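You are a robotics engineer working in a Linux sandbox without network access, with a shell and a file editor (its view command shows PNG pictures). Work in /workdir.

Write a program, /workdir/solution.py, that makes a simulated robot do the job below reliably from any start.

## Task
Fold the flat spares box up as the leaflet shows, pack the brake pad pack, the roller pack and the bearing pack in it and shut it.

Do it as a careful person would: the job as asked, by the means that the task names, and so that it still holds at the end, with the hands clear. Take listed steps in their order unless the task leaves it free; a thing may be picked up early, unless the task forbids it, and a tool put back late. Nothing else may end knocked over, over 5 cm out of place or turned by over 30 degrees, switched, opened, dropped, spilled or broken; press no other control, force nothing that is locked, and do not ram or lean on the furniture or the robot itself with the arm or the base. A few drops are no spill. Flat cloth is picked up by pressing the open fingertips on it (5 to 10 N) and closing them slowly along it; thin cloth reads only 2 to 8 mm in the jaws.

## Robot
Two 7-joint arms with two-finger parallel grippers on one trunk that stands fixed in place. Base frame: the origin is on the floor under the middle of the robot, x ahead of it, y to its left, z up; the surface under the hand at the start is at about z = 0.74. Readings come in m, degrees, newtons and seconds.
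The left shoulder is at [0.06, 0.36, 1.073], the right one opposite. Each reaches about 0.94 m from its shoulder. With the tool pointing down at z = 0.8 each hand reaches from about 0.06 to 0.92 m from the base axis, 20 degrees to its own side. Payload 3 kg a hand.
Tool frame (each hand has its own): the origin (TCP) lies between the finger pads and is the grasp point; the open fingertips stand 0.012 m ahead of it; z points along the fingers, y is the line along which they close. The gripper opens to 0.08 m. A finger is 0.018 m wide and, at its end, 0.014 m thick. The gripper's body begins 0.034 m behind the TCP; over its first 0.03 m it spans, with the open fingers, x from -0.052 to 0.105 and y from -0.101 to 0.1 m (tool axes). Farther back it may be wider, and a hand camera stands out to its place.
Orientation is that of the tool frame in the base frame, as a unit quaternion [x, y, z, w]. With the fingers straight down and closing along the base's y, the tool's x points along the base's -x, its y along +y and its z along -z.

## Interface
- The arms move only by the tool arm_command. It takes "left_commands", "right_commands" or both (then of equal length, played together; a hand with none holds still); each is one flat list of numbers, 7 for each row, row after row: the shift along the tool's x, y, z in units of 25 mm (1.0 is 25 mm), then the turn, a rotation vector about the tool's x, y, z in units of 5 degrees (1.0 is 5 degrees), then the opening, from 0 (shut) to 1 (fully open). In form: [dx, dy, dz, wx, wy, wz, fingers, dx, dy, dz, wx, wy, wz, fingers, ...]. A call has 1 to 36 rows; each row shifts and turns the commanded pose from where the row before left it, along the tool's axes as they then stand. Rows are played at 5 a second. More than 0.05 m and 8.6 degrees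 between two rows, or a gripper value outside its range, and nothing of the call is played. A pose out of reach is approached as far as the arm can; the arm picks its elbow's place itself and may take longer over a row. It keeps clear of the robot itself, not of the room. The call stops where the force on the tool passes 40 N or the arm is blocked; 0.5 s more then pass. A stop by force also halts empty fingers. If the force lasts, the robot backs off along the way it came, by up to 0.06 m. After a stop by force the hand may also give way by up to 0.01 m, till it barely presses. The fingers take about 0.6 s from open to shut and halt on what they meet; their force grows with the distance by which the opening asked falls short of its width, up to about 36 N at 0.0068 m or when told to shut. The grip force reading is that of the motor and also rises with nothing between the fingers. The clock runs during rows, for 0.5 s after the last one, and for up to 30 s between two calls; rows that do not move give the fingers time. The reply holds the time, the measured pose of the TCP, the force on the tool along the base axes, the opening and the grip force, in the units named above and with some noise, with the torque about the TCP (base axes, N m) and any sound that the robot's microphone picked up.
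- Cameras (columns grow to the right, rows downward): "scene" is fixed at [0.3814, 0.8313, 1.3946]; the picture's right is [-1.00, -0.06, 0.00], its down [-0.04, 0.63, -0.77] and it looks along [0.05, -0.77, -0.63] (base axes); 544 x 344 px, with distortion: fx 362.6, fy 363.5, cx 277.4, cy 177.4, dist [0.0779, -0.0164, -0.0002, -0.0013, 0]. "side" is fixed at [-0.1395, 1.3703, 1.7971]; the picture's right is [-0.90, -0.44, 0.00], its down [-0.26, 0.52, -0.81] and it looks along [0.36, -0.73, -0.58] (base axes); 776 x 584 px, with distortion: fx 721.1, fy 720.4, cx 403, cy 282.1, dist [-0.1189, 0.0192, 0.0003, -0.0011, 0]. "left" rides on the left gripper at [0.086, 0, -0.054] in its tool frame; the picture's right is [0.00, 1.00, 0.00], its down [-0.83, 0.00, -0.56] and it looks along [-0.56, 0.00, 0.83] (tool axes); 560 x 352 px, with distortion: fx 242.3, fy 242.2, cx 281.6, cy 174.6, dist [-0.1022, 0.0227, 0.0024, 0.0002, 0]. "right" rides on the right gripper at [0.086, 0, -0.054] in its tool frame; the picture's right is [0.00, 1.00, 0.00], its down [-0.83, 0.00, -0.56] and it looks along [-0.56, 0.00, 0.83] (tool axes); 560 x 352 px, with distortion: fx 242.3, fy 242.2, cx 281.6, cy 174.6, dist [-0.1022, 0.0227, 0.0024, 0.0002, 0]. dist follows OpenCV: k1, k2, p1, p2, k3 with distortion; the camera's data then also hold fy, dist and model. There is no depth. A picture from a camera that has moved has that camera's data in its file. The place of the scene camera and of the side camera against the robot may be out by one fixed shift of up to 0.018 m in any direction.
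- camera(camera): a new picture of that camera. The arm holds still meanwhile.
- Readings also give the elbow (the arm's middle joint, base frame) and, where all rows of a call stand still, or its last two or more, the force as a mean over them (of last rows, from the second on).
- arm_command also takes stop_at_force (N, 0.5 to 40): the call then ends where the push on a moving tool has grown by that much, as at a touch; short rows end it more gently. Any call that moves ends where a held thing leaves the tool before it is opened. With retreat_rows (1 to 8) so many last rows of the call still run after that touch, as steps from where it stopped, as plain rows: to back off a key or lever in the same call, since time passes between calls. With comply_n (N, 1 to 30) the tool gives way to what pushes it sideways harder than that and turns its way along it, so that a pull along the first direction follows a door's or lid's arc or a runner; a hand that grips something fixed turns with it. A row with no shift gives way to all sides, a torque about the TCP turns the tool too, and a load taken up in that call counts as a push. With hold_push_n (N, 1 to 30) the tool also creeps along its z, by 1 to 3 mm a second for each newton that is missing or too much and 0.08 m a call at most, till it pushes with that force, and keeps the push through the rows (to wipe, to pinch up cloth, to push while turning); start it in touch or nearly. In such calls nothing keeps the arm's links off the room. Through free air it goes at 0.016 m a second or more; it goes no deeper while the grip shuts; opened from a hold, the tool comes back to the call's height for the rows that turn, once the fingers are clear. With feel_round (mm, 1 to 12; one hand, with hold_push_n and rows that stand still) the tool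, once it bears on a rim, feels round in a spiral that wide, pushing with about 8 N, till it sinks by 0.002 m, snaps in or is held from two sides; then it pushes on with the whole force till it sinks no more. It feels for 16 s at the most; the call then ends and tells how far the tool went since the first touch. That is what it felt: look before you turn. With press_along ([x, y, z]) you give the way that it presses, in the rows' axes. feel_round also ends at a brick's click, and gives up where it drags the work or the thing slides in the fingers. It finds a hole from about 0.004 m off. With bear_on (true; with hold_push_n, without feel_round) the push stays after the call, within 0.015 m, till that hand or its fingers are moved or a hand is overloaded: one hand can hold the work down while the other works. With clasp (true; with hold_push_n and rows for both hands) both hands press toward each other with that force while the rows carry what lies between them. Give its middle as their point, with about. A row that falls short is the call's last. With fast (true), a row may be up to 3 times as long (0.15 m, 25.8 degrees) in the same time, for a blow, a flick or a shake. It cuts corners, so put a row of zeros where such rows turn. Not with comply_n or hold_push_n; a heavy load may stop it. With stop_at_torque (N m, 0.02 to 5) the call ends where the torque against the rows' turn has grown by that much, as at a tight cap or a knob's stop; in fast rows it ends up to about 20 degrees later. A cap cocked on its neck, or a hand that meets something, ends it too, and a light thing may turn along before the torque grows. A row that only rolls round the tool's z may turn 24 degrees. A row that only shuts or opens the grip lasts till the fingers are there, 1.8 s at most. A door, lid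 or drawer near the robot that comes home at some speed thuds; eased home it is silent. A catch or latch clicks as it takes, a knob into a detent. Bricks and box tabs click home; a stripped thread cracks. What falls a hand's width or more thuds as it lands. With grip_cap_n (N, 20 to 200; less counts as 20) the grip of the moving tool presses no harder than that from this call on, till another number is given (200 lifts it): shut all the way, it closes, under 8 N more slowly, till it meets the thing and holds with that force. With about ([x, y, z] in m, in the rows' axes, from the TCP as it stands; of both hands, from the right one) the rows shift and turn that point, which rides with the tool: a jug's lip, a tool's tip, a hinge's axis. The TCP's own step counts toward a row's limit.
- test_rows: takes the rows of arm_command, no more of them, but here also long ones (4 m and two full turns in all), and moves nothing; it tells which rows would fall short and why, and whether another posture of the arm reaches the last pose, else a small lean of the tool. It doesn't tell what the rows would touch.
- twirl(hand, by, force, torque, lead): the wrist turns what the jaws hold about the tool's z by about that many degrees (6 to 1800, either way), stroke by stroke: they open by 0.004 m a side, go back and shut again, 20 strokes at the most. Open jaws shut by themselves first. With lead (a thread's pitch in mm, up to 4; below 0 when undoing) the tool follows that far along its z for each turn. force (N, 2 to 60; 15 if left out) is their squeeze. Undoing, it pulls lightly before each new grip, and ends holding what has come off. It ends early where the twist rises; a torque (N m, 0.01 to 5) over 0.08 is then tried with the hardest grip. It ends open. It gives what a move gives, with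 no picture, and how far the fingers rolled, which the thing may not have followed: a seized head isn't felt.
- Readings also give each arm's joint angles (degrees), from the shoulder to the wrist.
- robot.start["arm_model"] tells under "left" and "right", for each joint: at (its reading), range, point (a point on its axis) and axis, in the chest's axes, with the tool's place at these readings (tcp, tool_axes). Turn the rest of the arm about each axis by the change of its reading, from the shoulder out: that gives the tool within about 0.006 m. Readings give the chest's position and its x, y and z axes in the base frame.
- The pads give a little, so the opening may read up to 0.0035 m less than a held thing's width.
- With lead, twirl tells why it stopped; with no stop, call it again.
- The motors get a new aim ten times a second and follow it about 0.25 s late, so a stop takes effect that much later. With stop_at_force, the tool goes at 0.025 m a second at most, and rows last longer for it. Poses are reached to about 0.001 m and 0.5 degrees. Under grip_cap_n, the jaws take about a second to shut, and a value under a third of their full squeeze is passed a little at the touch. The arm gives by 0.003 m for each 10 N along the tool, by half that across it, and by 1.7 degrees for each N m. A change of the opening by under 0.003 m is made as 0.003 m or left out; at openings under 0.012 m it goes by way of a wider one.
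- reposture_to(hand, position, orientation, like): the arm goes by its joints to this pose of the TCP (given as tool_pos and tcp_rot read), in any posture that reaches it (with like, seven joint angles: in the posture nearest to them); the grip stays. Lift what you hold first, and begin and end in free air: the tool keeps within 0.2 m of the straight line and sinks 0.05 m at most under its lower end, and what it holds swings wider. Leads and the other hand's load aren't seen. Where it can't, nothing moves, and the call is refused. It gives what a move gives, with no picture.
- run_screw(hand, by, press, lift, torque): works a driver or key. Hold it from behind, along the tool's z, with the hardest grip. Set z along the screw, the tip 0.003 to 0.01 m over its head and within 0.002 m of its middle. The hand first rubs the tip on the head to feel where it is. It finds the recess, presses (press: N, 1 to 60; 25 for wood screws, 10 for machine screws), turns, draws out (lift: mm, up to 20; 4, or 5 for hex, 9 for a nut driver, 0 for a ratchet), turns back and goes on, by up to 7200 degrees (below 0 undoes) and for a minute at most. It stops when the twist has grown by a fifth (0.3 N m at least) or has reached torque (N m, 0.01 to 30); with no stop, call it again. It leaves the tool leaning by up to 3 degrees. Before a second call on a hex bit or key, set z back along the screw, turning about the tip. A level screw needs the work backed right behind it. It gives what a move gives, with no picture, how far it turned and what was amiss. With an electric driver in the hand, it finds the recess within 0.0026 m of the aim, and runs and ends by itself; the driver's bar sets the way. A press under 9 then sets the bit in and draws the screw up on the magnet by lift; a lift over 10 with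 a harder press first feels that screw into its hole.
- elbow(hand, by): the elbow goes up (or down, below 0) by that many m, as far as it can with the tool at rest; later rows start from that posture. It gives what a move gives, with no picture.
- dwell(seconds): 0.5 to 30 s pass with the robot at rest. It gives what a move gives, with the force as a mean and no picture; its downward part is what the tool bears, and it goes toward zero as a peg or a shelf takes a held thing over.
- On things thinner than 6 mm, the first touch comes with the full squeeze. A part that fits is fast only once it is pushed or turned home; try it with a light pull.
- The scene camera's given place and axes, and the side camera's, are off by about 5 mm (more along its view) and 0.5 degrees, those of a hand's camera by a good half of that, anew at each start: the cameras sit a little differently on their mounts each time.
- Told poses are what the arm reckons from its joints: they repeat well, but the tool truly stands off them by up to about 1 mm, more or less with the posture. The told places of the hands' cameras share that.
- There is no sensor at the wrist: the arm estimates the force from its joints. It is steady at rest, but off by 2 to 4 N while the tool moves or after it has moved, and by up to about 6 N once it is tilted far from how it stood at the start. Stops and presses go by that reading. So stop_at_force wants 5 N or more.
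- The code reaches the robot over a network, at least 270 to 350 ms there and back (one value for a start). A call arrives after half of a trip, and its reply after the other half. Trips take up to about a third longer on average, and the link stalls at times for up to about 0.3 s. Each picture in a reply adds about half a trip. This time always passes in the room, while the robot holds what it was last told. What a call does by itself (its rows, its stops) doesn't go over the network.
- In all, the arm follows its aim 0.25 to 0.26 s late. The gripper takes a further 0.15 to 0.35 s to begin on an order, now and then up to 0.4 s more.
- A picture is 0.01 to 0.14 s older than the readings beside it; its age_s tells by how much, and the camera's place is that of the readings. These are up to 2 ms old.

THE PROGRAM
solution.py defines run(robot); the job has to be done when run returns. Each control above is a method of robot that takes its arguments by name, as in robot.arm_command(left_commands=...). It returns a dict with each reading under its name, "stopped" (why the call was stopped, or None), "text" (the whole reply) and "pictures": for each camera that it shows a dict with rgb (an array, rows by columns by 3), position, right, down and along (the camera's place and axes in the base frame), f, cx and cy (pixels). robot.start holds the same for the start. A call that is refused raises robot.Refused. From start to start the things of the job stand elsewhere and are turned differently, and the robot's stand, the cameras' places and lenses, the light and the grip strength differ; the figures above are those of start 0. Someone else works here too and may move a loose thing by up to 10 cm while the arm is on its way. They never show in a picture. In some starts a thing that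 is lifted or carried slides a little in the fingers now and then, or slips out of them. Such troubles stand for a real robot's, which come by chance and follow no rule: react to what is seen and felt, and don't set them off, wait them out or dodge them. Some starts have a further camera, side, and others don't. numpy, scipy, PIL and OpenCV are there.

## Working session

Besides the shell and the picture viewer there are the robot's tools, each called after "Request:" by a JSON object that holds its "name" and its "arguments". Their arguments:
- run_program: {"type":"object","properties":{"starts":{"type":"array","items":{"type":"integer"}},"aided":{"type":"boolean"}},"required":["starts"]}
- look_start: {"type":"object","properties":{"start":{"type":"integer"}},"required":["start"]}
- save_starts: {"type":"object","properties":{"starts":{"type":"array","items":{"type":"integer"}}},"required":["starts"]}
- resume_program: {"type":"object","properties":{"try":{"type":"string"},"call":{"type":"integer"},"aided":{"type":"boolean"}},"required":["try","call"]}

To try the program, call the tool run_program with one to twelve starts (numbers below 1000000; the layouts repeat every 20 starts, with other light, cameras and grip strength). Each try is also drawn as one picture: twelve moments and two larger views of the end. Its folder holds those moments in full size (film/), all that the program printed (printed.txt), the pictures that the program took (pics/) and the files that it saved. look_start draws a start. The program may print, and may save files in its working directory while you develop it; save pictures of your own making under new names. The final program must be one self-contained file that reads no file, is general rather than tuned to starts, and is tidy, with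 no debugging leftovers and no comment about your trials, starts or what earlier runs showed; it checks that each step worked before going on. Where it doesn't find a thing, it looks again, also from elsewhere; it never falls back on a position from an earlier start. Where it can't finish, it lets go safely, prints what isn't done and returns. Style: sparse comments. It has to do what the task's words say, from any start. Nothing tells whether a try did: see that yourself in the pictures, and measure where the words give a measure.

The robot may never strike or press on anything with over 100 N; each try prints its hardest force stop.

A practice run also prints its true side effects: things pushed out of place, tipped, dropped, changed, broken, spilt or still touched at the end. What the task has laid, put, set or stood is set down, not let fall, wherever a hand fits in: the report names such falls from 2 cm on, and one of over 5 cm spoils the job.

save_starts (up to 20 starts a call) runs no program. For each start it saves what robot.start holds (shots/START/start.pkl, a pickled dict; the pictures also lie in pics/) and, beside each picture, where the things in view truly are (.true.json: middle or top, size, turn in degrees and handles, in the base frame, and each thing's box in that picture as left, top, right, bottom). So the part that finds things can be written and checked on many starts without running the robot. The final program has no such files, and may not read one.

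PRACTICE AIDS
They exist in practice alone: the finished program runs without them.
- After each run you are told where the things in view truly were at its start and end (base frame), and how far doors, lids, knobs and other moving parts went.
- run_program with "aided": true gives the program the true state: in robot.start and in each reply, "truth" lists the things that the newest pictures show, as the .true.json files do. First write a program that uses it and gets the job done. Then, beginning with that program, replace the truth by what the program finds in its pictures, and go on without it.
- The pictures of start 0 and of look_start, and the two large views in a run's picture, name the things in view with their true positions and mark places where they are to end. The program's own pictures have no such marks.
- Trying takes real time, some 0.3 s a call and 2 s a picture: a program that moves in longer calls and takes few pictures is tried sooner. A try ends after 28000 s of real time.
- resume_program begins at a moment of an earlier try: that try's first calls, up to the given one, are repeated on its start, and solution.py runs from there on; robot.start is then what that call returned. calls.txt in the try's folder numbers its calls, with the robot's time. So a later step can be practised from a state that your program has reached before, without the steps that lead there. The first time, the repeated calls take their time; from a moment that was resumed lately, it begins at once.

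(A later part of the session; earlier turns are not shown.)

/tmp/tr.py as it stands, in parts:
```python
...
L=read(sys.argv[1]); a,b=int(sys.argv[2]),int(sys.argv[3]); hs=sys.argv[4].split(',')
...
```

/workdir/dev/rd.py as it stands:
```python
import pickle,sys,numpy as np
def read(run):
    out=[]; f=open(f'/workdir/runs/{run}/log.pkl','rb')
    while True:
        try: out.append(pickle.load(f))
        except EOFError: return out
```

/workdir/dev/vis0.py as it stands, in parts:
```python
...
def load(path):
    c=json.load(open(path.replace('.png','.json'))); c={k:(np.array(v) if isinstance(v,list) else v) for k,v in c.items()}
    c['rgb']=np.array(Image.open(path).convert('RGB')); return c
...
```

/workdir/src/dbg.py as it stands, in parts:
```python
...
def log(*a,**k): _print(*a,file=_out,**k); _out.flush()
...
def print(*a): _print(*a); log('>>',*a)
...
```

Request:
{"name": "run_program", "arguments": {"starts": [13,11,0,12,14,15,17,19], "aided": true}}

```text
start 13: the program ran to its end; ended at 904 s after 430 calls; force stops 0; side effects: none; picture: runs/081_start13/film.png
truly, at the start (base frame, m): flat spares box middle [0.402, 0.223, 0.741], turned 4.0 degrees; brake pad pack middle [0.291, -0.12, 0.75], turned -78.0 degrees; flat spares box inside top [0.402, 0.224, 0.743], turned 4.0 degrees; roller pack middle [0.446, -0.044, 0.75], turned -167.0 degrees; bearing pack middle [0.475, -0.149, 0.749], turned -132.0 degrees; flat spares box right back ear middle [0.512, 0.343, 0.741], turned to 0.0 degrees (shut 90.0, open 0.0); leaflet middle [0.749, 0.195, 0.873], turned -99.0 degrees; flat spares box right side middle [0.52, 0.231, 0.741], turned to 0.0 degrees (shut 90.0, open 0.0); flat spares box right lid wing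 middle [0.494, 0.454, 0.741], turned to 0.0 degrees (shut 90.0, open 0.0); flat spares box back wall middle [0.394, 0.336, 0.741], turned to -0.0 degrees (shut 90.0, open 0.0); flat spares box right front ear middle [0.527, 0.119, 0.741], turned to -0.0 degrees (shut 90.0, open 0.0); flat spares box lid middle [0.387, 0.444, 0.741], turned to 0.0 degrees (shut 90.0, open 0.0); flat spares box front wall middle [0.41, 0.11, 0.741], turned to -0.0 degrees (shut 90.0, open 0.0); flat spares box wall top middle [0.412, 0.08, 0.741], turned to -0.0 degrees (shut 90.0, open 0.0); flat spares box left back ear middle [0.277, 0.327, 0.741], turned to 0.0 degrees (shut 90.0, open 0.0); flat spares box inner wall middle [0.414, 0.051, 0.741], turned to -0.0 degrees (shut 90.0, open 0.0)
truly, at the end (base frame, m): flat spares box middle [0.481, 0.012, 0.741], turned 8.0 degrees; brake pad pack middle [0.51, -0.01, 0.753], turned -83.0 degrees; flat spares box inside top [0.481, 0.014, 0.743], turned 8.0 degrees; roller pack middle [0.442, -0.009, 0.753], turned -173.0 degrees; flat spares box wall top middle [0.493, -0.071, 0.795], turned to 84.8 degrees (shut 90.0, open 0.0); flat spares box front wall middle [0.493, -0.074, 0.768], turned to 89.5 degrees (shut 90.0, open 0.0); flat spares box inner wall middle [0.492, -0.067, 0.769], turned to 94.4 degrees (shut 90.0, open 0.0); flat spares box lid flap middle [0.491, -0.062, 0.771], turned to 86.8 degrees (shut 90.0, open 0.0); flat spares box left front ear middle [0.431, -0.079, 0.768], turned to 89.6 degrees (shut 90.0, open 0.0); flat spares box right front ear middle [0.554, -0.062, 0.768], turned to 89.6 degrees (shut 90.0, open 0.0); flat spares box lid middle [0.48, 0.019, 0.794], turned to 93.0 degrees (shut 90.0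, open 0.0); flat spares box left lid wing middle [0.394, 0.004, 0.773], turned to 90.0 degrees (shut 90.0, open 0.0); flat spares box right lid wing middle [0.567, 0.028, 0.773], turned to 89.9 degrees (shut 90.0, open 0.0); flat spares box left side middle [0.39, -0.001, 0.768], turned to 89.4 degrees (shut 90.0, open 0.0); flat spares box right side middle [0.572, 0.025, 0.768], turned to 89.4 degrees (shut 90.0, open 0.0); flat spares box back wall middle [0.469, 0.099, 0.768], turned to 87.6 degrees (shut 90.0, open 0.0)
truly, parts that move: flat spares box right back ear turns from 90 (shut) to 0 (open) degrees: 0 at the start, -61.4 to 160.1 on the way, 89.5 at the end; flat spares box right side turns from 90 (shut) to 0 (open) degrees: 0 at the start, 0 to 156.1 on the way, 89.4 at the end; flat spares box right lid wing turns from 90 (shut) to 0 (open) degrees: 0 at the start, 0 to 152.4 on the way, 89.9 at the end; flat spares box back wall turns from 90 (shut) to 0 (open) degrees: -0 at the start, -1.5 to 90.5 on the way, 87.6 at the end; flat spares box right front ear turns from 90 (shut) to 0 (open) degrees: -0 at the start, -62.9 to 140.4 on the way, 89.6 at the end; flat spares box lid turns from 90 (shut) to 0 (open) degrees: 0 at the start, -1.1 to 93 on the way, 93 at the end; flat spares box front wall turns from 90 (shut) to 0 (open) degrees: -0 at the start, -0.1 to 91.3 on the way, 89.5 at the end; flat spares box wall top turns from 90 (shut) to 0 (open) degrees: -0 at the start, -1.3 to 92 on the way, 84.8 at the end
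The box is folded, packed and shut.

start 11: the program ran to its end; ended at 952 s after 444 calls; force stops 1, the hardest at 40 N; side effects: none; picture: runs/081_start11/film.png
truly, at the start (base frame, m): flat spares box middle [0.538, 0.15, 0.741], turned -28.0 degrees; brake pad pack middle [0.437, -0.236, 0.75], turned -109.0 degrees; flat spares box inside top [0.539, 0.151, 0.743], turned -28.0 degrees; roller pack middle [0.652, -0.15, 0.75], turned -123.0 degrees; bearing pack middle [0.563, -0.179, 0.749], turned -94.0 degrees; flat spares box back wall middle [0.591, 0.25, 0.741], turned to -0.0 degrees (shut 90.0, open 0.0); flat spares box right back ear middle [0.695, 0.195, 0.741], turned to 0.0 degrees (shut 90.0, open 0.0); leaflet middle [0.89, 0.227, 0.873], turned -86.0 degrees; flat spares box lid middle [0.641, 0.346, 0.741], turned to 0.0 degrees (shut 90.0, open 0.0); flat spares box right lid wing middle [0.738, 0.299, 0.741], turned to 0.0 degrees (shut 90.0, open 0.0); flat spares box right side middle [0.643, 0.095, 0.741], turned to 0.0 degrees (shut 90.0, open 0.0); flat spares box left back ear middle [0.486, 0.304, 0.741], turned to 0.0 degrees (shut 90.0, open 0.0); flat spares box left lid wing middle [0.547, 0.399, 0.741], turned to 0.0 degrees (shut 90.0, open 0.0); flat spares box lid flap middle [0.689, 0.437, 0.741], turned to 0.0 degrees (shut 90.0, open 0.0); flat spares box left side middle [0.434, 0.205, 0.741], turned to 0.0 degrees (shut 90.0, open 0.0); flat spares box front wall middle [0.485, 0.05, 0.741], turned to -0.0 degrees (shut 90.0, open 0.0)
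truly, at the end (base frame, m): flat spares box middle [0.53, 0.007, 0.741], turned 8.0 degrees; brake pad pack middle [0.561, -0.014, 0.753], turned -82.0 degrees; flat spares box inside top [0.53, 0.009, 0.743], turned 8.0 degrees; roller pack middle [0.49, -0.013, 0.753], turned -173.0 degrees; bearing pack middle [0.525, 0.054, 0.752], turned -83.0 degrees; flat spares box wall top middle [0.542, -0.076, 0.795], turned to 85.0 degrees (shut 90.0, open 0.0); flat spares box front wall middle [0.542, -0.079, 0.768], turned to 89.5 degrees (shut 90.0, open 0.0); flat spares box inner wall middle [0.541, -0.072, 0.769], turned to 94.2 degrees (shut 90.0, open 0.0); flat spares box lid flap middle [0.54, -0.067, 0.771], turned to 86.8 degrees (shut 90.0, open 0.0); flat spares box left front ear middle [0.48, -0.084, 0.768], turned to 89.6 degrees (shut 90.0, open 0.0); flat spares box right front ear middle [0.603, -0.067, 0.768], turned to 89.6 degrees (shut 90.0, open 0.0); flat spares box lid middle [0.529, 0.014, 0.794], turned to 93.0 degrees (shut 90.0, open 0.0); flat spares box left lid wing middle [0.444, -0.001, 0.773], turned to 90.4 degrees (shut 90.0, open 0.0); flat spares box right lid wing middle [0.616, 0.023, 0.773], turned to 89.0 degrees (shut 90.0, open 0.0); flat spares box left side middle [0.439, -0.005, 0.768], turned to 89.4 degrees (shut 90.0, open 0.0); flat spares box right side middle [0.621, 0.02, 0.768], turned to 89.4 degrees (shut 90.0, open 0.0)
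truly, parts that move: flat spares box back wall turns from 90 (shut) to 0 (open) degrees: -0 at the start, -1.4 to 90.5 on the way, 87.6 at the end; flat spares box right back ear turns from 90 (shut) to 0 (open) degrees: 0 at the start, -61.5 to 158.7 on the way, 89.5 at the end; flat spares box lid turns from 90 (shut) to 0 (open) degrees: 0 at the start, -1.2 to 93 on the way, 93 at the end; flat spares box right lid wing turns from 90 (shut) to 0 (open) degrees: 0 at the start, 0 to 150.7 on the way, 89 at the end; flat spares box right side turns from 90 (shut) to 0 (open) degrees: 0 at the start, 0 to 155.9 on the way, 89.4 at the end; flat spares box left back ear turns from 90 (shut) to 0 (open) degrees: 0 at the start, -69.3 to 156.7 on the way, 89.5 at the end; flat spares box left lid wing turns from 90 (shut) to 0 (open) degrees: 0 at the start, 0 to 153.3 on the way, 90.4 at the end; flat spares box lid flap turns from 90 (shut) to 0 (open) degrees: 0 at the start, -0.1 to 110.2 on the way, 86.8 at the end
Not done yet: slide the blank within reach of both hands.
Not done yet: lock the inner wall (stopped in row 2 (left hand): the force on the tool passed its limit at 40 N (the readings are from after the stop); the commanded pose is now the measured one).
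Not done yet: fold up the near wing.
The box is folded, packed and shut.

start 0: the program ran to its end; ended at 984 s after 448 calls; force stops 0; side effects: none; picture: runs/081_start0/film.png
truly, at the start (base frame, m): flat spares box middle [0.424, 0.101, 0.741], turned 28.0 degrees; brake pad pack middle [0.5, -0.187, 0.75], turned 162.0 degrees; flat spares box inside top [0.424, 0.102, 0.743], turned 28.0 degrees; roller pack middle [0.398, -0.166, 0.75], turned -122.0 degrees; bearing pack middle [0.308, -0.127, 0.749], turned -135.0 degrees; flat spares box right side middle [0.528, 0.157, 0.741], turned to 0.0 degrees (shut 90.0, open 0.0); flat spares box right front ear middle [0.582, 0.057, 0.741], turned to -0.0 degrees (shut 90.0, open 0.0); flat spares box front wall middle [0.478, 0.001, 0.741], turned to -0.0 degrees (shut 90.0, open 0.0); leaflet middle [0.738, 0.221, 0.873], turned -100.0 degrees; flat spares box right back ear middle [0.475, 0.256, 0.741], turned to 0.0 degrees (shut 90.0, open 0.0); flat spares box wall top middle [0.492, -0.025, 0.741], turned to -0.0 degrees (shut 90.0, open 0.0); flat spares box back wall middle [0.371, 0.2, 0.741], turned to -0.0 degrees (shut 90.0, open 0.0); flat spares box inner wall middle [0.506, -0.051, 0.741], turned to -0.0 degrees (shut 90.0, open 0.0); flat spares box left side middle [0.32, 0.045, 0.741], turned to 0.0 degrees (shut 90.0, open 0.0); flat spares box left front ear middle [0.374, -0.054, 0.741], turned to -0.0 degrees (shut 90.0, open 0.0); flat spares box left back ear middle [0.267, 0.144, 0.741], turned to 0.0 degrees (shut 90.0, open 0.0)
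truly, at the end (base frame, m): flat spares box middle [0.481, 0.009, 0.741], turned 8.0 degrees; brake pad pack middle [0.512, -0.012, 0.753], turned -82.0 degrees; flat spares box inside top [0.481, 0.011, 0.743], turned 8.0 degrees; roller pack middle [0.443, -0.012, 0.753], turned -173.0 degrees; bearing pack middle [0.475, 0.055, 0.752], turned -82.0 degrees; flat spares box wall top middle [0.493, -0.074, 0.795], turned to 83.3 degrees (shut 90.0, open 0.0); flat spares box front wall middle [0.493, -0.077, 0.768], turned to 89.5 degrees (shut 90.0, open 0.0); flat spares box inner wall middle [0.492, -0.07, 0.769], turned to 95.9 degrees (shut 90.0, open 0.0); flat spares box lid flap middle [0.492, -0.065, 0.77], turned to 86.7 degrees (shut 90.0, open 0.0); flat spares box left front ear middle [0.431, -0.082, 0.768], turned to 89.6 degrees (shut 90.0, open 0.0); flat spares box right front ear middle [0.555, -0.065, 0.768], turned to 89.6 degrees (shut 90.0, open 0.0); flat spares box lid middle [0.481, 0.016, 0.793], turned to 93.1 degrees (shut 90.0, open 0.0); flat spares box left lid wing middle [0.395, 0.001, 0.773], turned to 90.1 degrees (shut 90.0, open 0.0); flat spares box right lid wing middle [0.568, 0.025, 0.773], turned to 88.8 degrees (shut 90.0, open 0.0); flat spares box left side middle [0.391, -0.003, 0.768], turned to 89.4 degrees (shut 90.0, open 0.0); flat spares box right side middle [0.572, 0.022, 0.768], turned to 89.4 degrees (shut 90.0, open 0.0)
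truly, parts that move: flat spares box right side turns from 90 (shut) to 0 (open) degrees: 0 at the start, 0 to 156 on the way, 89.4 at the end; flat spares box right front ear turns from 90 (shut) to 0 (open) degrees: -0 at the start, -62.7 to 139.8 on the way, 89.6 at the end; flat spares box front wall turns from 90 (shut) to 0 (open) degrees: -0 at the start, -0.1 to 91.2 on the way, 89.5 at the end; flat spares box right back ear turns from 90 (shut) to 0 (open) degrees: 0 at the start, -61.1 to 159.6 on the way, 89.6 at the end; flat spares box wall top turns from 90 (shut) to 0 (open) degrees: -0 at the start, -1.2 to 90.6 on the way, 83.3 at the end; flat spares box back wall turns from 90 (shut) to 0 (open) degrees: -0 at the start, -0.4 to 90.5 on the way, 87.7 at the end; flat spares box inner wall turns from 90 (shut) to 0 (open) degrees: -0 at the start, -0.9 to 121.3 on the way, 95.9 at the end; flat spares box left side turns from 90 (shut) to 0 (open) degrees: 0 at the start, 0 to 158.6 on the way, 89.4 at the end
Not done yet: pack the bearing pack (the bearing pack is nowhere in sight).
The box is folded, packed and shut.

start 12: the program ran to its end; ended at 971 s after 464 calls; force stops 1, the hardest at 40 N; side effects: none; picture: runs/081_start12/film.png
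truly, at the start (base frame, m): flat spares box middle [0.414, 0.204, 0.741], turned 11.0 degrees; brake pad pack middle [0.306, -0.018, 0.75], turned -65.0 degrees; flat spares box inside top [0.414, 0.206, 0.743], turned 11.0 degrees; roller pack middle [0.348, -0.141, 0.75], turned 43.0 degrees; bearing pack middle [0.459, -0.095, 0.749], turned -122.0 degrees; leaflet middle [0.715, 0.253, 0.873], turned -92.0 degrees; flat spares box inner wall middle [0.447, 0.035, 0.741], turned to -0.0 degrees (shut 90.0, open 0.0); flat spares box right side middle [0.53, 0.227, 0.741], turned to 0.0 degrees (shut 90.0, open 0.0); flat spares box right back ear middle [0.508, 0.338, 0.741], turned to 0.0 degrees (shut 90.0, open 0.0); flat spares box wall top middle [0.442, 0.064, 0.741], turned to -0.0 degrees (shut 90.0, open 0.0); flat spares box right front ear middle [0.552, 0.117, 0.741], turned to -0.0 degrees (shut 90.0, open 0.0); flat spares box front wall middle [0.436, 0.093, 0.741], turned to -0.0 degrees (shut 90.0, open 0.0); flat spares box right lid wing middle [0.477, 0.446, 0.741], turned to 0.0 degrees (shut 90.0, open 0.0); flat spares box back wall middle [0.393, 0.316, 0.741], turned to -0.0 degrees (shut 90.0, open 0.0); flat spares box left front ear middle [0.32, 0.071, 0.741], turned to -0.0 degrees (shut 90.0, open 0.0); flat spares box lid middle [0.372, 0.422, 0.741], turned to 0.0 degrees (shut 90.0, open 0.0)
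truly, at the end (base frame, m): flat spares box middle [0.481, 0.013, 0.741], turned 8.0 degrees; brake pad pack middle [0.511, -0.01, 0.753], turned -82.0 degrees; flat spares box inside top [0.481, 0.015, 0.743], turned 8.0 degrees; roller pack middle [0.441, -0.009, 0.753], turned 8.0 degrees; bearing pack middle [0.474, 0.06, 0.752], turned -82.0 degrees; flat spares box wall top middle [0.493, -0.069, 0.795], turned to 87.2 degrees (shut 90.0, open 0.0); flat spares box front wall middle [0.493, -0.073, 0.768], turned to 89.5 degrees (shut 90.0, open 0.0); flat spares box lid flap middle [0.492, -0.061, 0.771], turned to 87.0 degrees (shut 90.0, open 0.0); flat spares box inner wall middle [0.492, -0.066, 0.769], turned to 92.0 degrees (shut 90.0, open 0.0); flat spares box left front ear middle [0.431, -0.078, 0.768], turned to 89.6 degrees (shut 90.0, open 0.0); flat spares box right front ear middle [0.555, -0.06, 0.768], turned to 89.6 degrees (shut 90.0, open 0.0); flat spares box lid middle [0.48, 0.02, 0.794], turned to 92.8 degrees (shut 90.0, open 0.0); flat spares box left lid wing middle [0.394, 0.004, 0.773], turned to 90.8 degrees (shut 90.0, open 0.0); flat spares box right lid wing middle [0.567, 0.03, 0.773], turned to 89.2 degrees (shut 90.0, open 0.0); flat spares box left side middle [0.39, 0.0, 0.768], turned to 89.6 degrees (shut 90.0, open 0.0); flat spares box right side middle [0.572, 0.027, 0.768], turned to 89.6 degrees (shut 90.0, open 0.0)
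truly, parts that move: flat spares box inner wall turns from 90 (shut) to 0 (open) degrees: -0 at the start, -0.7 to 120.4 on the way, 92 at the end; flat spares box right side turns from 90 (shut) to 0 (open) degrees: 0 at the start, 0 to 156.5 on the way, 89.6 at the end; flat spares box right back ear turns from 90 (shut) to 0 (open) degrees: 0 at the start, -62 to 159.4 on the way, 89.5 at the end; flat spares box wall top turns from 90 (shut) to 0 (open) degrees: -0 at the start, -1 to 94 on the way, 87.2 at the end; flat spares box right front ear turns from 90 (shut) to 0 (open) degrees: -0 at the start, -64.2 to 138.6 on the way, 89.6 at the end; flat spares box front wall turns from 90 (shut) to 0 (open) degrees: -0 at the start, -0.1 to 91.1 on the way, 89.5 at the end; flat spares box right lid wing turns from 90 (shut) to 0 (open) degrees: 0 at the start, 0 to 151 on the way, 89.2 at the end; flat spares box back wall turns from 90 (shut) to 0 (open) degrees: -0 at the start, -0.3 to 90.5 on the way, 87.6 at the end
Not done yet: slide the blank within reach of both hands.
Not done yet: fold up the near side wall.
The box is folded, packed and shut.

start 14: the program ran to its end; ended at 909 s after 427 calls; force stops 3, the hardest at 48 N; side effects: none; picture: runs/081_start14/film.png
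truly, at the start (base frame, m): flat spares box middle [0.435, 0.184, 0.741], turned 8.0 degrees; brake pad pack middle [0.504, -0.212, 0.75], turned 2.0 degrees; flat spares box inside top [0.435, 0.186, 0.743], turned 8.0 degrees; roller pack middle [0.432, -0.12, 0.75], turned 87.0 degrees; bearing pack middle [0.597, -0.23, 0.749], turned -26.0 degrees; leaflet middle [0.795, 0.275, 0.873], turned -81.0 degrees; flat spares box right back ear middle [0.536, 0.312, 0.741], turned to 0.0 degrees (shut 90.0, open 0.0); flat spares box right side middle [0.552, 0.201, 0.741], turned to 0.0 degrees (shut 90.0, open 0.0); flat spares box back wall middle [0.419, 0.296, 0.741], turned to -0.0 degrees (shut 90.0, open 0.0); flat spares box right lid wing middle [0.51, 0.422, 0.741], turned to 0.0 degrees (shut 90.0, open 0.0); flat spares box right front ear middle [0.568, 0.09, 0.741], turned to -0.0 degrees (shut 90.0, open 0.0); flat spares box lid middle [0.404, 0.403, 0.741], turned to -0.0 degrees (shut 90.0, open 0.0); flat spares box front wall middle [0.452, 0.072, 0.741], turned to -0.0 degrees (shut 90.0, open 0.0); flat spares box wall top middle [0.456, 0.042, 0.741], turned to -0.0 degrees (shut 90.0, open 0.0); flat spares box left back ear middle [0.302, 0.278, 0.741], turned to 0.0 degrees (shut 90.0, open 0.0); flat spares box inner wall middle [0.46, 0.013, 0.741], turned to -0.0 degrees (shut 90.0, open 0.0)
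truly, at the end (base frame, m): flat spares box middle [0.479, 0.011, 0.741], turned 8.0 degrees; brake pad pack middle [0.508, -0.011, 0.753], turned 99.0 degrees; flat spares box inside top [0.478, 0.012, 0.743], turned 8.0 degrees; roller pack middle [0.438, -0.012, 0.753], turned 7.0 degrees; bearing pack middle [0.471, 0.057, 0.752], turned 8.0 degrees; flat spares box wall top middle [0.491, -0.072, 0.795], turned to 82.3 degrees (shut 90.0, open 0.0); flat spares box front wall middle [0.491, -0.075, 0.768], turned to 89.5 degrees (shut 90.0, open 0.0); flat spares box inner wall middle [0.49, -0.068, 0.769], turned to 96.9 degrees (shut 90.0, open 0.0); flat spares box lid flap middle [0.49, -0.064, 0.77], turned to 86.7 degrees (shut 90.0, open 0.0); flat spares box right front ear middle [0.553, -0.063, 0.768], turned to 89.6 degrees (shut 90.0, open 0.0); flat spares box left front ear middle [0.429, -0.081, 0.768], turned to 89.6 degrees (shut 90.0, open 0.0); flat spares box lid middle [0.478, 0.018, 0.793], turned to 93.1 degrees (shut 90.0, open 0.0); flat spares box right lid wing middle [0.564, 0.027, 0.773], turned to 90.2 degrees (shut 90.0, open 0.0); flat spares box left lid wing middle [0.392, 0.002, 0.773], turned to 90.2 degrees (shut 90.0, open 0.0); flat spares box right side middle [0.569, 0.024, 0.768], turned to 89.4 degrees (shut 90.0, open 0.0); flat spares box left side middle [0.388, -0.003, 0.768], turned to 89.4 degrees (shut 90.0, open 0.0)
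truly, parts that move: flat spares box right back ear turns from 90 (shut) to 0 (open) degrees: 0 at the start, -61.6 to 156.4 on the way, 89.6 at the end; flat spares box right side turns from 90 (shut) to 0 (open) degrees: 0 at the start, 0 to 156.3 on the way, 89.4 at the end; flat spares box back wall turns from 90 (shut) to 0 (open) degrees: -0 at the start, -0.5 to 90.5 on the way, 87.7 at the end; flat spares box right lid wing turns from 90 (shut) to 0 (open) degrees: 0 at the start, 0 to 152.8 on the way, 90.2 at the end; flat spares box right front ear turns from 90 (shut) to 0 (open) degrees: -0 at the start, -63.7 to 139.4 on the way, 89.6 at the end; flat spares box lid turns from 90 (shut) to 0 (open) degrees: -0 at the start, -1.1 to 93.1 on the way, 93.1 at the end; flat spares box front wall turns from 90 (shut) to 0 (open) degrees: -0 at the start, -1.2 to 91.3 on the way, 89.5 at the end; flat spares box wall top turns from 90 (shut) to 0 (open) degrees: -0 at the start, -0.9 to 89.6 on the way, 82.3 at the end
Not done yet: fold in the back ears (stopped in row 15 (left hand): the force on the tool passed its limit at 48 N (the readings are from after the stop); the commanded pose is now the measured one).
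The box is folded, packed and shut.

start 15: the program ran to its end; ended at 959 s after 451 calls; force stops 0; side effects: none; picture: runs/081_start15/film.png
truly, at the start (base frame, m): flat spares box middle [0.442, 0.039, 0.741], turned 9.0 degrees; brake pad pack middle [0.362, -0.223, 0.75], turned 39.0 degrees; flat spares box inside top [0.442, 0.04, 0.743], turned 9.0 degrees; roller pack middle [0.494, -0.35, 0.75], turned 38.0 degrees; bearing pack middle [0.524, -0.194, 0.749], turned 177.0 degrees; leaflet middle [0.754, 0.231, 0.873], turned -102.0 degrees; flat spares box right side middle [0.559, 0.058, 0.741], turned to 0.0 degrees (shut 90.0, open 0.0); flat spares box right front ear middle [0.577, -0.053, 0.741], turned to -0.0 degrees (shut 90.0, open 0.0); flat spares box right back ear middle [0.54, 0.169, 0.741], turned to 0.0 degrees (shut 90.0, open 0.0); flat spares box front wall middle [0.46, -0.073, 0.741], turned to -0.0 degrees (shut 90.0, open 0.0); flat spares box wall top middle [0.465, -0.103, 0.741], turned to -0.0 degrees (shut 90.0, open 0.0); flat spares box inner wall middle [0.47, -0.132, 0.741], turned to -0.0 degrees (shut 90.0, open 0.0); flat spares box back wall middle [0.424, 0.151, 0.741], turned to -0.0 degrees (shut 90.0, open 0.0); flat spares box right lid wing middle [0.512, 0.278, 0.741], turned to 0.0 degrees (shut 90.0, open 0.0); flat spares box lid middle [0.406, 0.257, 0.741], turned to 0.0 degrees (shut 90.0, open 0.0); flat spares box left side middle [0.325, 0.02, 0.741], turned to 0.0 degrees (shut 90.0, open 0.0)
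truly, at the end (base frame, m): flat spares box middle [0.481, 0.011, 0.741], turned 8.0 degrees; brake pad pack middle [0.513, -0.012, 0.753], turned 97.0 degrees; flat spares box inside top [0.481, 0.012, 0.743], turned 8.0 degrees; roller pack middle [0.444, -0.011, 0.753], turned 8.0 degrees; bearing pack middle [0.477, 0.057, 0.752], turned -172.0 degrees; flat spares box wall top middle [0.492, -0.072, 0.795], turned to 85.0 degrees (shut 90.0, open 0.0); flat spares box front wall middle [0.493, -0.075, 0.768], turned to 89.5 degrees (shut 90.0, open 0.0); flat spares box inner wall middle [0.492, -0.068, 0.769], turned to 94.2 degrees (shut 90.0, open 0.0); flat spares box lid flap middle [0.491, -0.064, 0.771], turned to 86.9 degrees (shut 90.0, open 0.0); flat spares box left front ear middle [0.43, -0.08, 0.768], turned to 89.6 degrees (shut 90.0, open 0.0); flat spares box right front ear middle [0.554, -0.064, 0.768], turned to 89.6 degrees (shut 90.0, open 0.0); flat spares box lid middle [0.48, 0.018, 0.794], turned to 92.9 degrees (shut 90.0, open 0.0); flat spares box left lid wing middle [0.394, 0.003, 0.773], turned to 90.2 degrees (shut 90.0, open 0.0); flat spares box right lid wing middle [0.567, 0.026, 0.773], turned to 89.0 degrees (shut 90.0, open 0.0); flat spares box left side middle [0.39, -0.001, 0.768], turned to 89.5 degrees (shut 90.0, open 0.0); flat spares box right side middle [0.572, 0.023, 0.768], turned to 89.4 degrees (shut 90.0, open 0.0)
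truly, parts that move: flat spares box right side turns from 90 (shut) to 0 (open) degrees: 0 at the start, 0 to 156.5 on the way, 89.4 at the end; flat spares box right front ear turns from 90 (shut) to 0 (open) degrees: -0 at the start, -64.2 to 136.7 on the way, 89.6 at the end; flat spares box right back ear turns from 90 (shut) to 0 (open) degrees: 0 at the start, -63.5 to 157.6 on the way, 89.5 at the end; flat spares box front wall turns from 90 (shut) to 0 (open) degrees: -0 at the start, -0.6 to 91.3 on the way, 89.5 at the end; flat spares box wall top turns from 90 (shut) to 0 (open) degrees: -0 at the start, -0.2 to 92.2 on the way, 85 at the end; flat spares box inner wall turns from 90 (shut) to 0 (open) degrees: -0 at the start, -0.9 to 121 on the way, 94.2 at the end; flat spares box back wall turns from 90 (shut) to 0 (open) degrees: -0 at the start, -0.5 to 90.5 on the way, 87.6 at the end; flat spares box right lid wing turns from 90 (shut) to 0 (open) degrees: 0 at the start, 0 to 150.8 on the way, 89 at the end
Not done yet: fold up the front wall.
The box is folded, packed and shut.

start 17: the program ran to its end; ended at 907 s after 429 calls; force stops 0; side effects: none; picture: runs/081_start17/film.png
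truly, at the start (base frame, m): flat spares box middle [0.474, 0.135, 0.741], turned 18.0 degrees; brake pad pack middle [0.646, -0.158, 0.75], turned 177.0 degrees; flat spares box inside top [0.473, 0.136, 0.743], turned 18.0 degrees; roller pack middle [0.632, -0.271, 0.75], turned -142.0 degrees; bearing pack middle [0.676, -0.081, 0.749], turned -84.0 degrees; flat spares box right side middle [0.586, 0.171, 0.741], turned to 0.0 degrees (shut 90.0, open 0.0); flat spares box front wall middle [0.509, 0.027, 0.741], turned to -0.0 degrees (shut 90.0, open 0.0); flat spares box back wall middle [0.439, 0.242, 0.741], turned to -0.0 degrees (shut 90.0, open 0.0); flat spares box right front ear middle [0.621, 0.064, 0.741], turned to -0.0 degrees (shut 90.0, open 0.0); flat spares box right back ear middle [0.551, 0.278, 0.741], turned to 0.0 degrees (shut 90.0, open 0.0); flat spares box wall top middle [0.518, -0.002, 0.741], turned to -0.0 degrees (shut 90.0, open 0.0); flat spares box left side middle [0.362, 0.098, 0.741], turned to 0.0 degrees (shut 90.0, open 0.0); flat spares box inner wall middle [0.527, -0.03, 0.741], turned to -0.0 degrees (shut 90.0, open 0.0); flat spares box left front ear middle [0.396, -0.009, 0.741], turned to -0.0 degrees (shut 90.0, open 0.0); flat spares box left back ear middle [0.327, 0.205, 0.741], turned to 0.0 degrees (shut 90.0, open 0.0); flat spares box lid middle [0.406, 0.345, 0.741], turned to -0.0 degrees (shut 90.0, open 0.0)
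truly, at the end (base frame, m): flat spares box middle [0.482, 0.011, 0.741], turned 8.0 degrees; brake pad pack middle [0.513, -0.009, 0.753], turned -83.0 degrees; flat spares box inside top [0.482, 0.012, 0.743], turned 8.0 degrees; roller pack middle [0.444, -0.011, 0.753], turned -172.0 degrees; bearing pack middle [0.475, 0.06, 0.752], turned -82.0 degrees; flat spares box wall top middle [0.494, -0.072, 0.795], turned to 83.6 degrees (shut 90.0, open 0.0); flat spares box front wall middle [0.494, -0.075, 0.768], turned to 89.5 degrees (shut 90.0, open 0.0); flat spares box inner wall middle [0.493, -0.068, 0.769], turned to 95.5 degrees (shut 90.0, open 0.0); flat spares box lid flap middle [0.493, -0.064, 0.771], turned to 86.8 degrees (shut 90.0, open 0.0); flat spares box left front ear middle [0.432, -0.081, 0.768], turned to 89.6 degrees (shut 90.0, open 0.0); flat spares box right front ear middle [0.556, -0.063, 0.768], turned to 89.6 degrees (shut 90.0, open 0.0); flat spares box lid middle [0.481, 0.018, 0.794], turned to 93.0 degrees (shut 90.0, open 0.0); flat spares box left lid wing middle [0.395, 0.002, 0.773], turned to 89.9 degrees (shut 90.0, open 0.0); flat spares box right lid wing middle [0.568, 0.027, 0.773], turned to 88.9 degrees (shut 90.0, open 0.0); flat spares box left side middle [0.391, -0.002, 0.768], turned to 89.4 degrees (shut 90.0, open 0.0); flat spares box right side middle [0.573, 0.023, 0.768], turned to 89.4 degrees (shut 90.0, open 0.0)
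truly, parts that move: flat spares box right side turns from 90 (shut) to 0 (open) degrees: 0 at the start, 0 to 156.4 on the way, 89.4 at the end; flat spares box front wall turns from 90 (shut) to 0 (open) degrees: -0 at the start, -0.1 to 91.1 on the way, 89.5 at the end; flat spares box back wall turns from 90 (shut) to 0 (open) degrees: -0 at the start, -0.4 to 90.5 on the way, 87.6 at the end; flat spares box right front ear turns from 90 (shut) to 0 (open) degrees: -0 at the start, -63.9 to 138.8 on the way, 89.6 at the end; flat spares box right back ear turns from 90 (shut) to 0 (open) degrees: 0 at the start, -62.1 to 159.4 on the way, 89.5 at the end; flat spares box wall top turns from 90 (shut) to 0 (open) degrees: -0 at the start, -0.2 to 90.8 on the way, 83.6 at the end; flat spares box left side turns from 90 (shut) to 0 (open) degrees: 0 at the start, 0 to 158 on the way, 89.4 at the end; flat spares box inner wall turns from 90 (shut) to 0 (open) degrees: -0 at the start, -1 to 120.8 on the way, 95.5 at the end
Not done yet: fold up the near wing.
The box is folded, packed and shut.

start 19: the program ran to its end; ended at 859 s after 384 calls; force stops 0; side effects: none; picture: runs/081_start19/film.png
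truly, at the start (base frame, m): flat spares box middle [0.398, 0.117, 0.741], turned -20.0 degrees; brake pad pack middle [0.326, -0.133, 0.75], turned 146.0 degrees; flat spares box inside top [0.399, 0.119, 0.743], turned -20.0 degrees; roller pack middle [0.535, -0.196, 0.75], turned 93.0 degrees; bearing pack middle [0.61, 0.044, 0.749], turned 178.0 degrees; flat spares box right lid wing middle [0.576, 0.291, 0.741], turned to 0.0 degrees (shut 90.0, open 0.0); flat spares box lid middle [0.474, 0.325, 0.741], turned to 0.0 degrees (shut 90.0, open 0.0); flat spares box right back ear middle [0.548, 0.182, 0.741], turned to 0.0 degrees (shut 90.0, open 0.0); leaflet middle [0.779, 0.248, 0.873], turned -90.0 degrees; flat spares box back wall middle [0.437, 0.224, 0.741], turned to -0.0 degrees (shut 90.0, open 0.0); flat spares box lid flap middle [0.51, 0.422, 0.741], turned to 0.0 degrees (shut 90.0, open 0.0); flat spares box left lid wing middle [0.374, 0.365, 0.741], turned to 0.0 degrees (shut 90.0, open 0.0); flat spares box right side middle [0.509, 0.077, 0.741], turned to 0.0 degrees (shut 90.0, open 0.0); flat spares box left back ear middle [0.326, 0.264, 0.741], turned to 0.0 degrees (shut 90.0, open 0.0); flat spares box left side middle [0.287, 0.158, 0.741], turned to 0.0 degrees (shut 90.0, open 0.0); flat spares box right front ear middle [0.47, -0.029, 0.741], turned to -0.0 degrees (shut 90.0, open 0.0)
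truly, at the end (base frame, m): flat spares box middle [0.414, 0.202, 0.742], turned 15.0 degrees; brake pad pack middle [0.465, -0.294, 0.75], turned 90.0 degrees; flat spares box inside top [0.413, 0.203, 0.743], turned 15.0 degrees; roller pack middle [0.565, -0.236, 0.75], turned 90.0 degrees; bearing pack middle [0.69, -0.16, 0.749], turned -160.0 degrees; flat spares box inner wall middle [0.443, 0.091, 0.803], turned to 81.5 degrees (shut 90.0, open 0.0); flat spares box wall top middle [0.447, 0.077, 0.78], turned to 3.7 degrees (shut 90.0, open 0.0); flat spares box front wall middle [0.441, 0.099, 0.759], turned to 42.1 degrees (shut 90.0, open 0.0); flat spares box right front ear middle [0.498, 0.134, 0.77], turned to 82.5 degrees (shut 90.0, open 0.0); flat spares box left front ear middle [0.374, 0.101, 0.77], turned to 82.5 degrees (shut 90.0, open 0.0); flat spares box right back ear middle [0.454, 0.298, 0.77], turned to 91.3 degrees (shut 90.0, open 0.0); flat spares box left back ear middle [0.331, 0.265, 0.77], turned to 90.8 degrees (shut 90.0, open 0.0); flat spares box back wall middle [0.385, 0.311, 0.742], turned to -0.1 degrees (shut 90.0, open 0.0); flat spares box lid middle [0.357, 0.415, 0.741], turned to 0.1 degrees (shut 90.0, open 0.0); flat spares box right side middle [0.504, 0.226, 0.768], turned to 86.3 degrees (shut 90.0, open 0.0); flat spares box left side middle [0.324, 0.178, 0.768], turned to 86.3 degrees (shut 90.0, open 0.0)
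truly, parts that move: flat spares box right lid wing turns from 90 (shut) to 0 (open) degrees: 0 at the start, 0 to 0.5 on the way, 0.5 at the end; flat spares box lid turns from 90 (shut) to 0 (open) degrees: 0 at the start, -0.1 to 3.8 on the way, 0.1 at the end; flat spares box right back ear turns from 90 (shut) to 0 (open) degrees: 0 at the start, -61 to 157.6 on the way, 91.3 at the end; flat spares box back wall turns from 90 (shut) to 0 (open) degrees: -0 at the start, -0.6 to 6.6 on the way, -0.1 at the end; flat spares box lid flap turns from 90 (shut) to 0 (open) degrees: 0 at the start, 0 to 0.4 on the way, 0.4 at the end; flat spares box left lid wing turns from 90 (shut) to 0 (open) degrees: 0 at the start, 0 to 0.5 on the way, 0.5 at the end; flat spares box right side turns from 90 (shut) to 0 (open) degrees: 0 at the start, 0 to 156.1 on the way, 86.3 at the end; flat spares box left back ear turns from 90 (shut) to 0 (open) degrees: 0 at the start, -69.5 to 156.4 on the way, 90.8 at the end
Not done yet: slide the blank within reach of both hands.
Not done yet: lock the inner wall (the inner wall does not come up to the ears).
Not done yet: lock the inner wall (the inner wall does not come up to the ears).
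Not done yet: lock the inner wall (the inner wall does not come up to the ears).
Not done yet: lock the inner wall (the inner wall does not come up to the ears).
Not done yet: lock the inner wall (the inner wall does not come up to the ears).
Not done yet: lock the inner wall (the inner wall does not come up to the ears).
Stopped; not done: lock the inner wall, and the steps after it.
```

```bash
cd /workdir && for s in 13 11 0 12 14 15 17; do echo "--- $s"; grep ">>\|LOST\|UNSURE\|REFUSED\|tabs\|restart\|wedged" runs/081_start$s/trace.txt | cut -c1-170; done; echo; grep -n "== lock" -A40 runs/081_start19/trace.txt | cut -c1-220
```

```text
--- 13
  restart stopped in row 2 (right hand): the held thing left the tool;
  restart stopped in row 8 (right hand): the held thing left the tool;
  tabs 1.2 [  1.  -82.8  11.3] [-5.5 -1.1 31.1] 13.299999999999999 1.7 
  tabs 2.2 [  1.1 -83.3   9.4] [-6.8  0.7 29.3] 12.6 0.0 click, click
POSTURE REFUSED left [0, 335, 130] 58
POSTURE REFUSED left [  0.  357.5 120.9] 57.990835050243646
>> The box is folded, packed and shut.
--- 11
UNSURE [511.9  42.5  -0.   18.1   0.3  -0.4  -0.3   0.2   0.4  -0.1  -0.    1.   -0.1  -0.1   0.8   0.7  -0.   -0.3   0.2] 46.0 235.0 [0.7 0.8 0.3 0.2]
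>> Not done yet: slide the blank within reach of both hands.
  restart stopped in row 14 (right hand): the held thing left the tool
  tabs 1.2 [  0.6 -83.8   9.7] [-10.2   0.1  31.8] 13.0 0.6 click, click
>> Not done yet: lock the inner wall (stopped in row 2 (left hand): the force on the tool passed its limit at 40 N (the readings are from after the stop); the commanded p
>> Not done yet: fold up the near wing.
>> The box is folded, packed and shut.
--- 0
POSTURE REFUSED left [ -0. 165. 125.] 44.66558939659857
POSTURE REFUSED left [ -0. 165. 125.] 44.34387157567498
POSTURE REFUSED left [  0. 165. 125.] 44.23629315846482
  restart stopped in row 14 (right hand): the held thing left the tool
  restart stopped in row 6 (right hand): the held thing left the tool;
  tabs 1.2 [ -0.2 -86.6   9.5] [-4.1  2.5 28.7] 13.100000000000001 1.7 click, click
POSTURE REFUSED left [0, 335, 130] 58
POSTURE REFUSED left [ -0.  357.5 120.9] 54.981558961172155
>> Not done yet: pack the bearing pack (the bearing pack is nowhere in sight).
>> The box is folded, packed and shut.
--- 12
  restart stopped in row 6 (left hand): the force on the tool passed i
>> Not done yet: slide the blank within reach of both hands.
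>> Not done yet: fold up the near side wall.
  tabs 1.2 [  0.8 -84.6  12. ] [-5.8 -2.6 32.1] 12.8 0.0 
  tabs 2.2 [  1.  -84.7   9.8] [-4.7  1.5 32.1] 12.8 0.1 click, click
POSTURE REFUSED left [0, 335, 130] 58
POSTURE REFUSED left [ -0.  357.5 120.9] 56.25447405248456
>> The box is folded, packed and shut.
--- 14
  restart stopped in row 22 (left hand): the force on the tool passed 
  restart stopped in row 13 (right hand): the force on the tool passed
>> Not done yet: fold in the back ears (stopped in row 15 (left hand): the force on the tool passed its limit at 48 N (the readings are from after the stop); the commande
  restart stopped in row 8 (right hand): the held thing left the tool;
  tabs 1.2 [  1.2 -83.7  10.2] [-7.4  0.6 30.7] 13.100000000000001 2.5 click, click
>> The box is folded, packed and shut.
--- 15
>> Not done yet: fold up the front wall.
  restart stopped in row 14 (right hand): the held thing left the tool
  restart stopped in row 4 (right hand): the held thing left the tool;
  tabs 1.2 [  0.9 -84.3  11.7] [-6.5  0.8 28.7] 13.100000000000001 0.3 
  tabs 2.2 [  0.9 -84.4   9.7] [-6.4  0.4 29.1] 12.7 0.1 click, click
POSTURE REFUSED left [0, 335, 130] 58
POSTURE REFUSED left [ -0.  357.5 120.9] 56.642214597266715
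>> The box is folded, packed and shut.
--- 17
  restart stopped in row 14 (right hand): the held thing left the tool
  restart stopped in row 3 (right hand): the held thing left the tool;
  restart stopped in row 6 (right hand): the held thing left the tool;
  tabs 1.2 [  1.3 -85.    9.8] [-10.   -1.   31.1] 13.4 2.6 click, click
>> Not done yet: fold up the near wing.
>> The box is folded, packed and shut.

76:== lock the inner wall c221 t450 50 31
77-LOOK c224 t452 [451.3  51.7  13.4] 153/181 err [0.1 0.1 0.1] fw 42+2 wt 1-1 iw 1-1
78-  press left [-0.2 -0.5  8. ] [-1.1  2.7 24.5] 0.1
79-  ## over [-0.2  0.4  1. ] 13.0 0 fw=90 iw=30 nbe=92 nfe=91 ns=84 fbe=93 ffe=91 fs=84 wt=28
80-  wedged [  0.6 -71.1  28.6] [ 1.9 -1.7 -0.6] 34.2
81-  ## pinched [ 0.5 24.9  5. ] 13.0 1 fw=41 iw=130 nbe=92 nfe=81 ns=84 lid=1 fbe=92 ffe=80 fs=84 wt=-16
82-[-0.1 -0.4  1.3] [ 0.5 -2.1  0. ] 26.599999999999998 
83-  ## pinched [ 0.5 24.9  5. ] 13.0 2 fw=41 iw=134 nbe=92 nfe=81 ns=84 lid=2 fbe=92 ffe=81 fs=84 wt=-19
84-[0.1 0.3 1.7] [ 1.3 -0.6 -0.8] 25.5 
85-  ## pinched [ 0.5 24.9  6. ] 13.0 2 bw=1 fw=38 iw=136 nbe=92 nfe=81 ns=84 lid=2 fbe=92 ffe=81 fs=84 wt=-19
86-[ 0.2 -0.6  1.9] [ 0.9 -2.9 -1.4] 25.1 
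87->> Not done yet: lock the inner wall (the inner wall does not come up to the ears).
88-UNSURE [447.4  68.2   0.1  13.6  -0.6  83.4  84.8  87.6  95.6  78.6  87.6  53.9  29.7  48.9  -0.   -0.    0.6   0.3   0.1] 90.0 179.0 [0.6 1.  0.3 0.2]
89-find_box 0.9227592 13.593961206255349 [448  72   0]
90-LOOK c249 t516 [445.8  76.6  13.5] 141/170 err [-0.1  0.4  0.1] fw 45-3 wt 4+28 iw 81-22
91-  press left [-0.3 -0.4  6.6] [-1.6  2.3 23.2] -0.4
92-  ## astride [0.3 0.4 3. ] 14.0 1 bw=1 fw=82 iw=109 nbe=92 nfe=88 ns=84 fbe=92 ffe=88 fs=84 wt=-13
93-  ## over [0.3 0.4 2. ] 14.0 0 fw=90 iw=81 nbe=92 nfe=90 ns=84 fbe=92 ffe=90 fs=84 wt=-2
94-  wedged [  0.6 -72.9  26.5] [ 1.9 -2.5 -0.4] 31.0
95-  ## pinched [ 0.3 26.1  5. ] 14.0 1 fw=42 iw=135 nbe=92 nfe=81 ns=85 lid=2 fbe=92 ffe=81 fs=84 wt=-20
96-[-0.3  1.1  0.7] [ 0.8  3.3 -0.8] 25.5 
97-  ## pinched [ 0.3 26.1  6. ] 14.0 2 bw=1 fw=38 iw=135 nbe=92 nfe=82 ns=85 lid=1 fbe=92 ffe=82 fs=84 wt=-17
98-[-0.1 -0.4  0.8] [ 2.2  1.4 -1.2] 25.1 
99-  ## pinched [ 0.3 26.1  6. ] 14.0 2 bw=1 fw=38 iw=134 nbe=92 nfe=82 ns=85 lid=2 fbe=92 ffe=82 fs=84 wt=-16
100-[-0.2  0.   0.8] [ 0.4 -0.1 -0.7] 24.9 
101->> Not done yet: lock the inner wall (the inner wall does not come up to the ears).
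102-UNSURE [442.7  89.7  -0.   13.7  -0.   84.8  85.5  88.2  92.   80.1  83.2  85.8  83.   86.3  -0.1   0.2   0.6   0.5   0.1] 58.5 164.0 [0.8 1.2 0.3 0.2]
103-find_box 0.9153863 13.685581503818497 [444  92   0]
104-LOOK c273 t578 [440.  101.2  13.7] 134/168 err [ 0.  -0.5  0. ] fw 42-3 wt 4+26 iw 81-20
105-  press left [ 0.5 -0.2  8.3] [-1.5  3.7 24.4] 0.29999999999999993
106-  ## astride [0.2 0.8 2. ] 14.0 0 fw=82 iw=103 nbe=92 nfe=88 ns=85 fbe=92 ffe=88 fs=85 wt=-15
107-  ## over [0.2 0.8 1. ] 14.0 0 fw=89 iw=97 nbe=92 nfe=90 ns=85 fbe=92 ffe=90 fs=85 wt=-1
108-  wedged [  0.4 -67.2  36.5] [1.7 1.9 0. ] 46.9
109-  wedged [  0.4 -74.7  23.5] [ 0.1 -0.2 -0.9] 27.0
110-  ## pinched [-0.2 24.5  5. ] 14.0 2 fw=41 iw=136 nbe=91 nfe=82 ns=86 lid=2 fbe=92 ffe=82 fs=86 wt=-20
111-[ 0.3 -0.1  0.3] [ 1.5  1.3 -1.4] 25.1 
112-  ## pinched [-0.2 24.5  6. ] 14.0 2 fw=39 iw=134 nbe=91 nfe=82 ns=86 lid=2 fbe=92 ffe=82 fs=86 wt=-16
113-[-0.  -0.5  0.9] [ 1.4  0.1 -1.2] 24.7 
114-  ## pinched [-1.1 24.8  7. ] 14.0 3 bw=1 fw=38 iw=133 nbe=91 nfe=83 ns=86 lid=2 fbe=92 ffe=83 fs=86 wt=-14
115-[ 0.1 -0.5  1.2] [ 2.9  0.3 -1.2] 24.5 
116->> Not done yet: lock the inner wall (the inner wall does not come up to the ears).
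```

View /workdir/runs/081_start15/film.png

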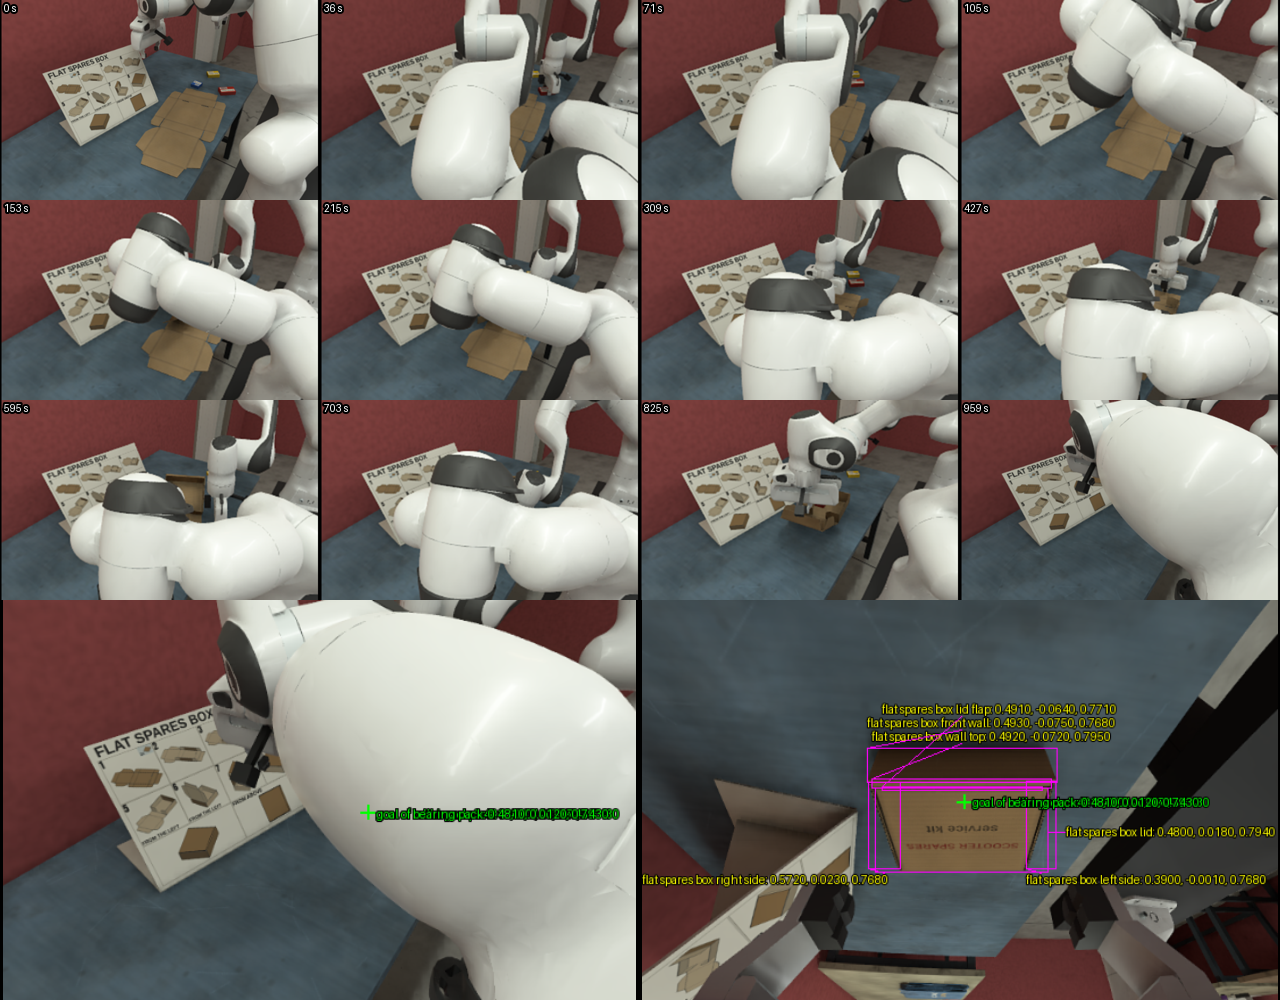

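```bash
cd /workdir && cat /tmp/tr.py; python3 - <<'E'
import pickle,numpy as np
np.set_printoptions(precision=1,suppress=True,linewidth=200)
f=open('runs/081_start19/log.pkl','rb');L=[]
while True:
    try:L.append(pickle.load(f))
    except EOFError:break
for i in range(224,246):
    n,kw,o=L[i]
    T={t['name'].replace('flat spares box ',''):t for t in o.get('truth',[])}
    s=f"{i} {n} t{o['t']:.1f} "+' '.join(f"{k[0]}{len(v)//7}" if k.endswith('commands') else f"{k}={v}" for k,v in kw.items())
    s+=f" R{np.array(o['right_tool_pos'])*1000} F{np.array(o['right_contact_force'])} g{o['right_finger_gap']*1000:.1f}/{o['right_grip_force']} L{np.array(o['left_tool_pos'])*1000} F{np.array(o['left_contact_force'])}"
    if 'flat spares box' in T: s+=f" box{np.array(T['flat spares box']['centre'])*1000}"
    s+=' '+' '.join(f"{k}={T[k]['now']:.0f}" for k in('front wall','wall top','inner wall') if k in T)
    print(s, (o['stopped'] or '')[:70])
E
```

```text
import sys; sys.path.insert(0,'/workdir/dev')
from rd import read
exec(open('/workdir/src/a_rig.py').read())
np.set_printoptions(precision=1,suppress=True,linewidth=200)
L=read(sys.argv[1]); a,b=int(sys.argv[2]),int(sys.argv[3]); hs=sys.argv[4].split(',')
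T={}
for i,(n,kw,o) in enumerate(L):
    T.update({t['name'].replace('flat spares box ',''):t for t in o.get('truth',[])})
    if 'left_joint angles' in o and a<=i<=b:
        bx=T['flat spares box']; O=np.array([*bx['centre'][:2],.74])*1000; A=rot(Z,bx['yaw'])
        s=''
        for h in hs:
            R=Rotation.from_quat(o[h+'_tcp_rot']).as_matrix(); p=A.T@(1000*np.array(o[h+'_tool_pos'])+12*R[:,2]-O)
            s+=f" {h[0]} {p} F {A.T@np.array(o[h+'_contact_force'])} gap {1000*o[h+'_finger_gap']:.1f}"
        print(i,n[:6],o['t'],s,o['stopped'] or '')Traceback (most recent call last):
  File "<stdin>", line 10, in <module>
KeyError: 't'
```

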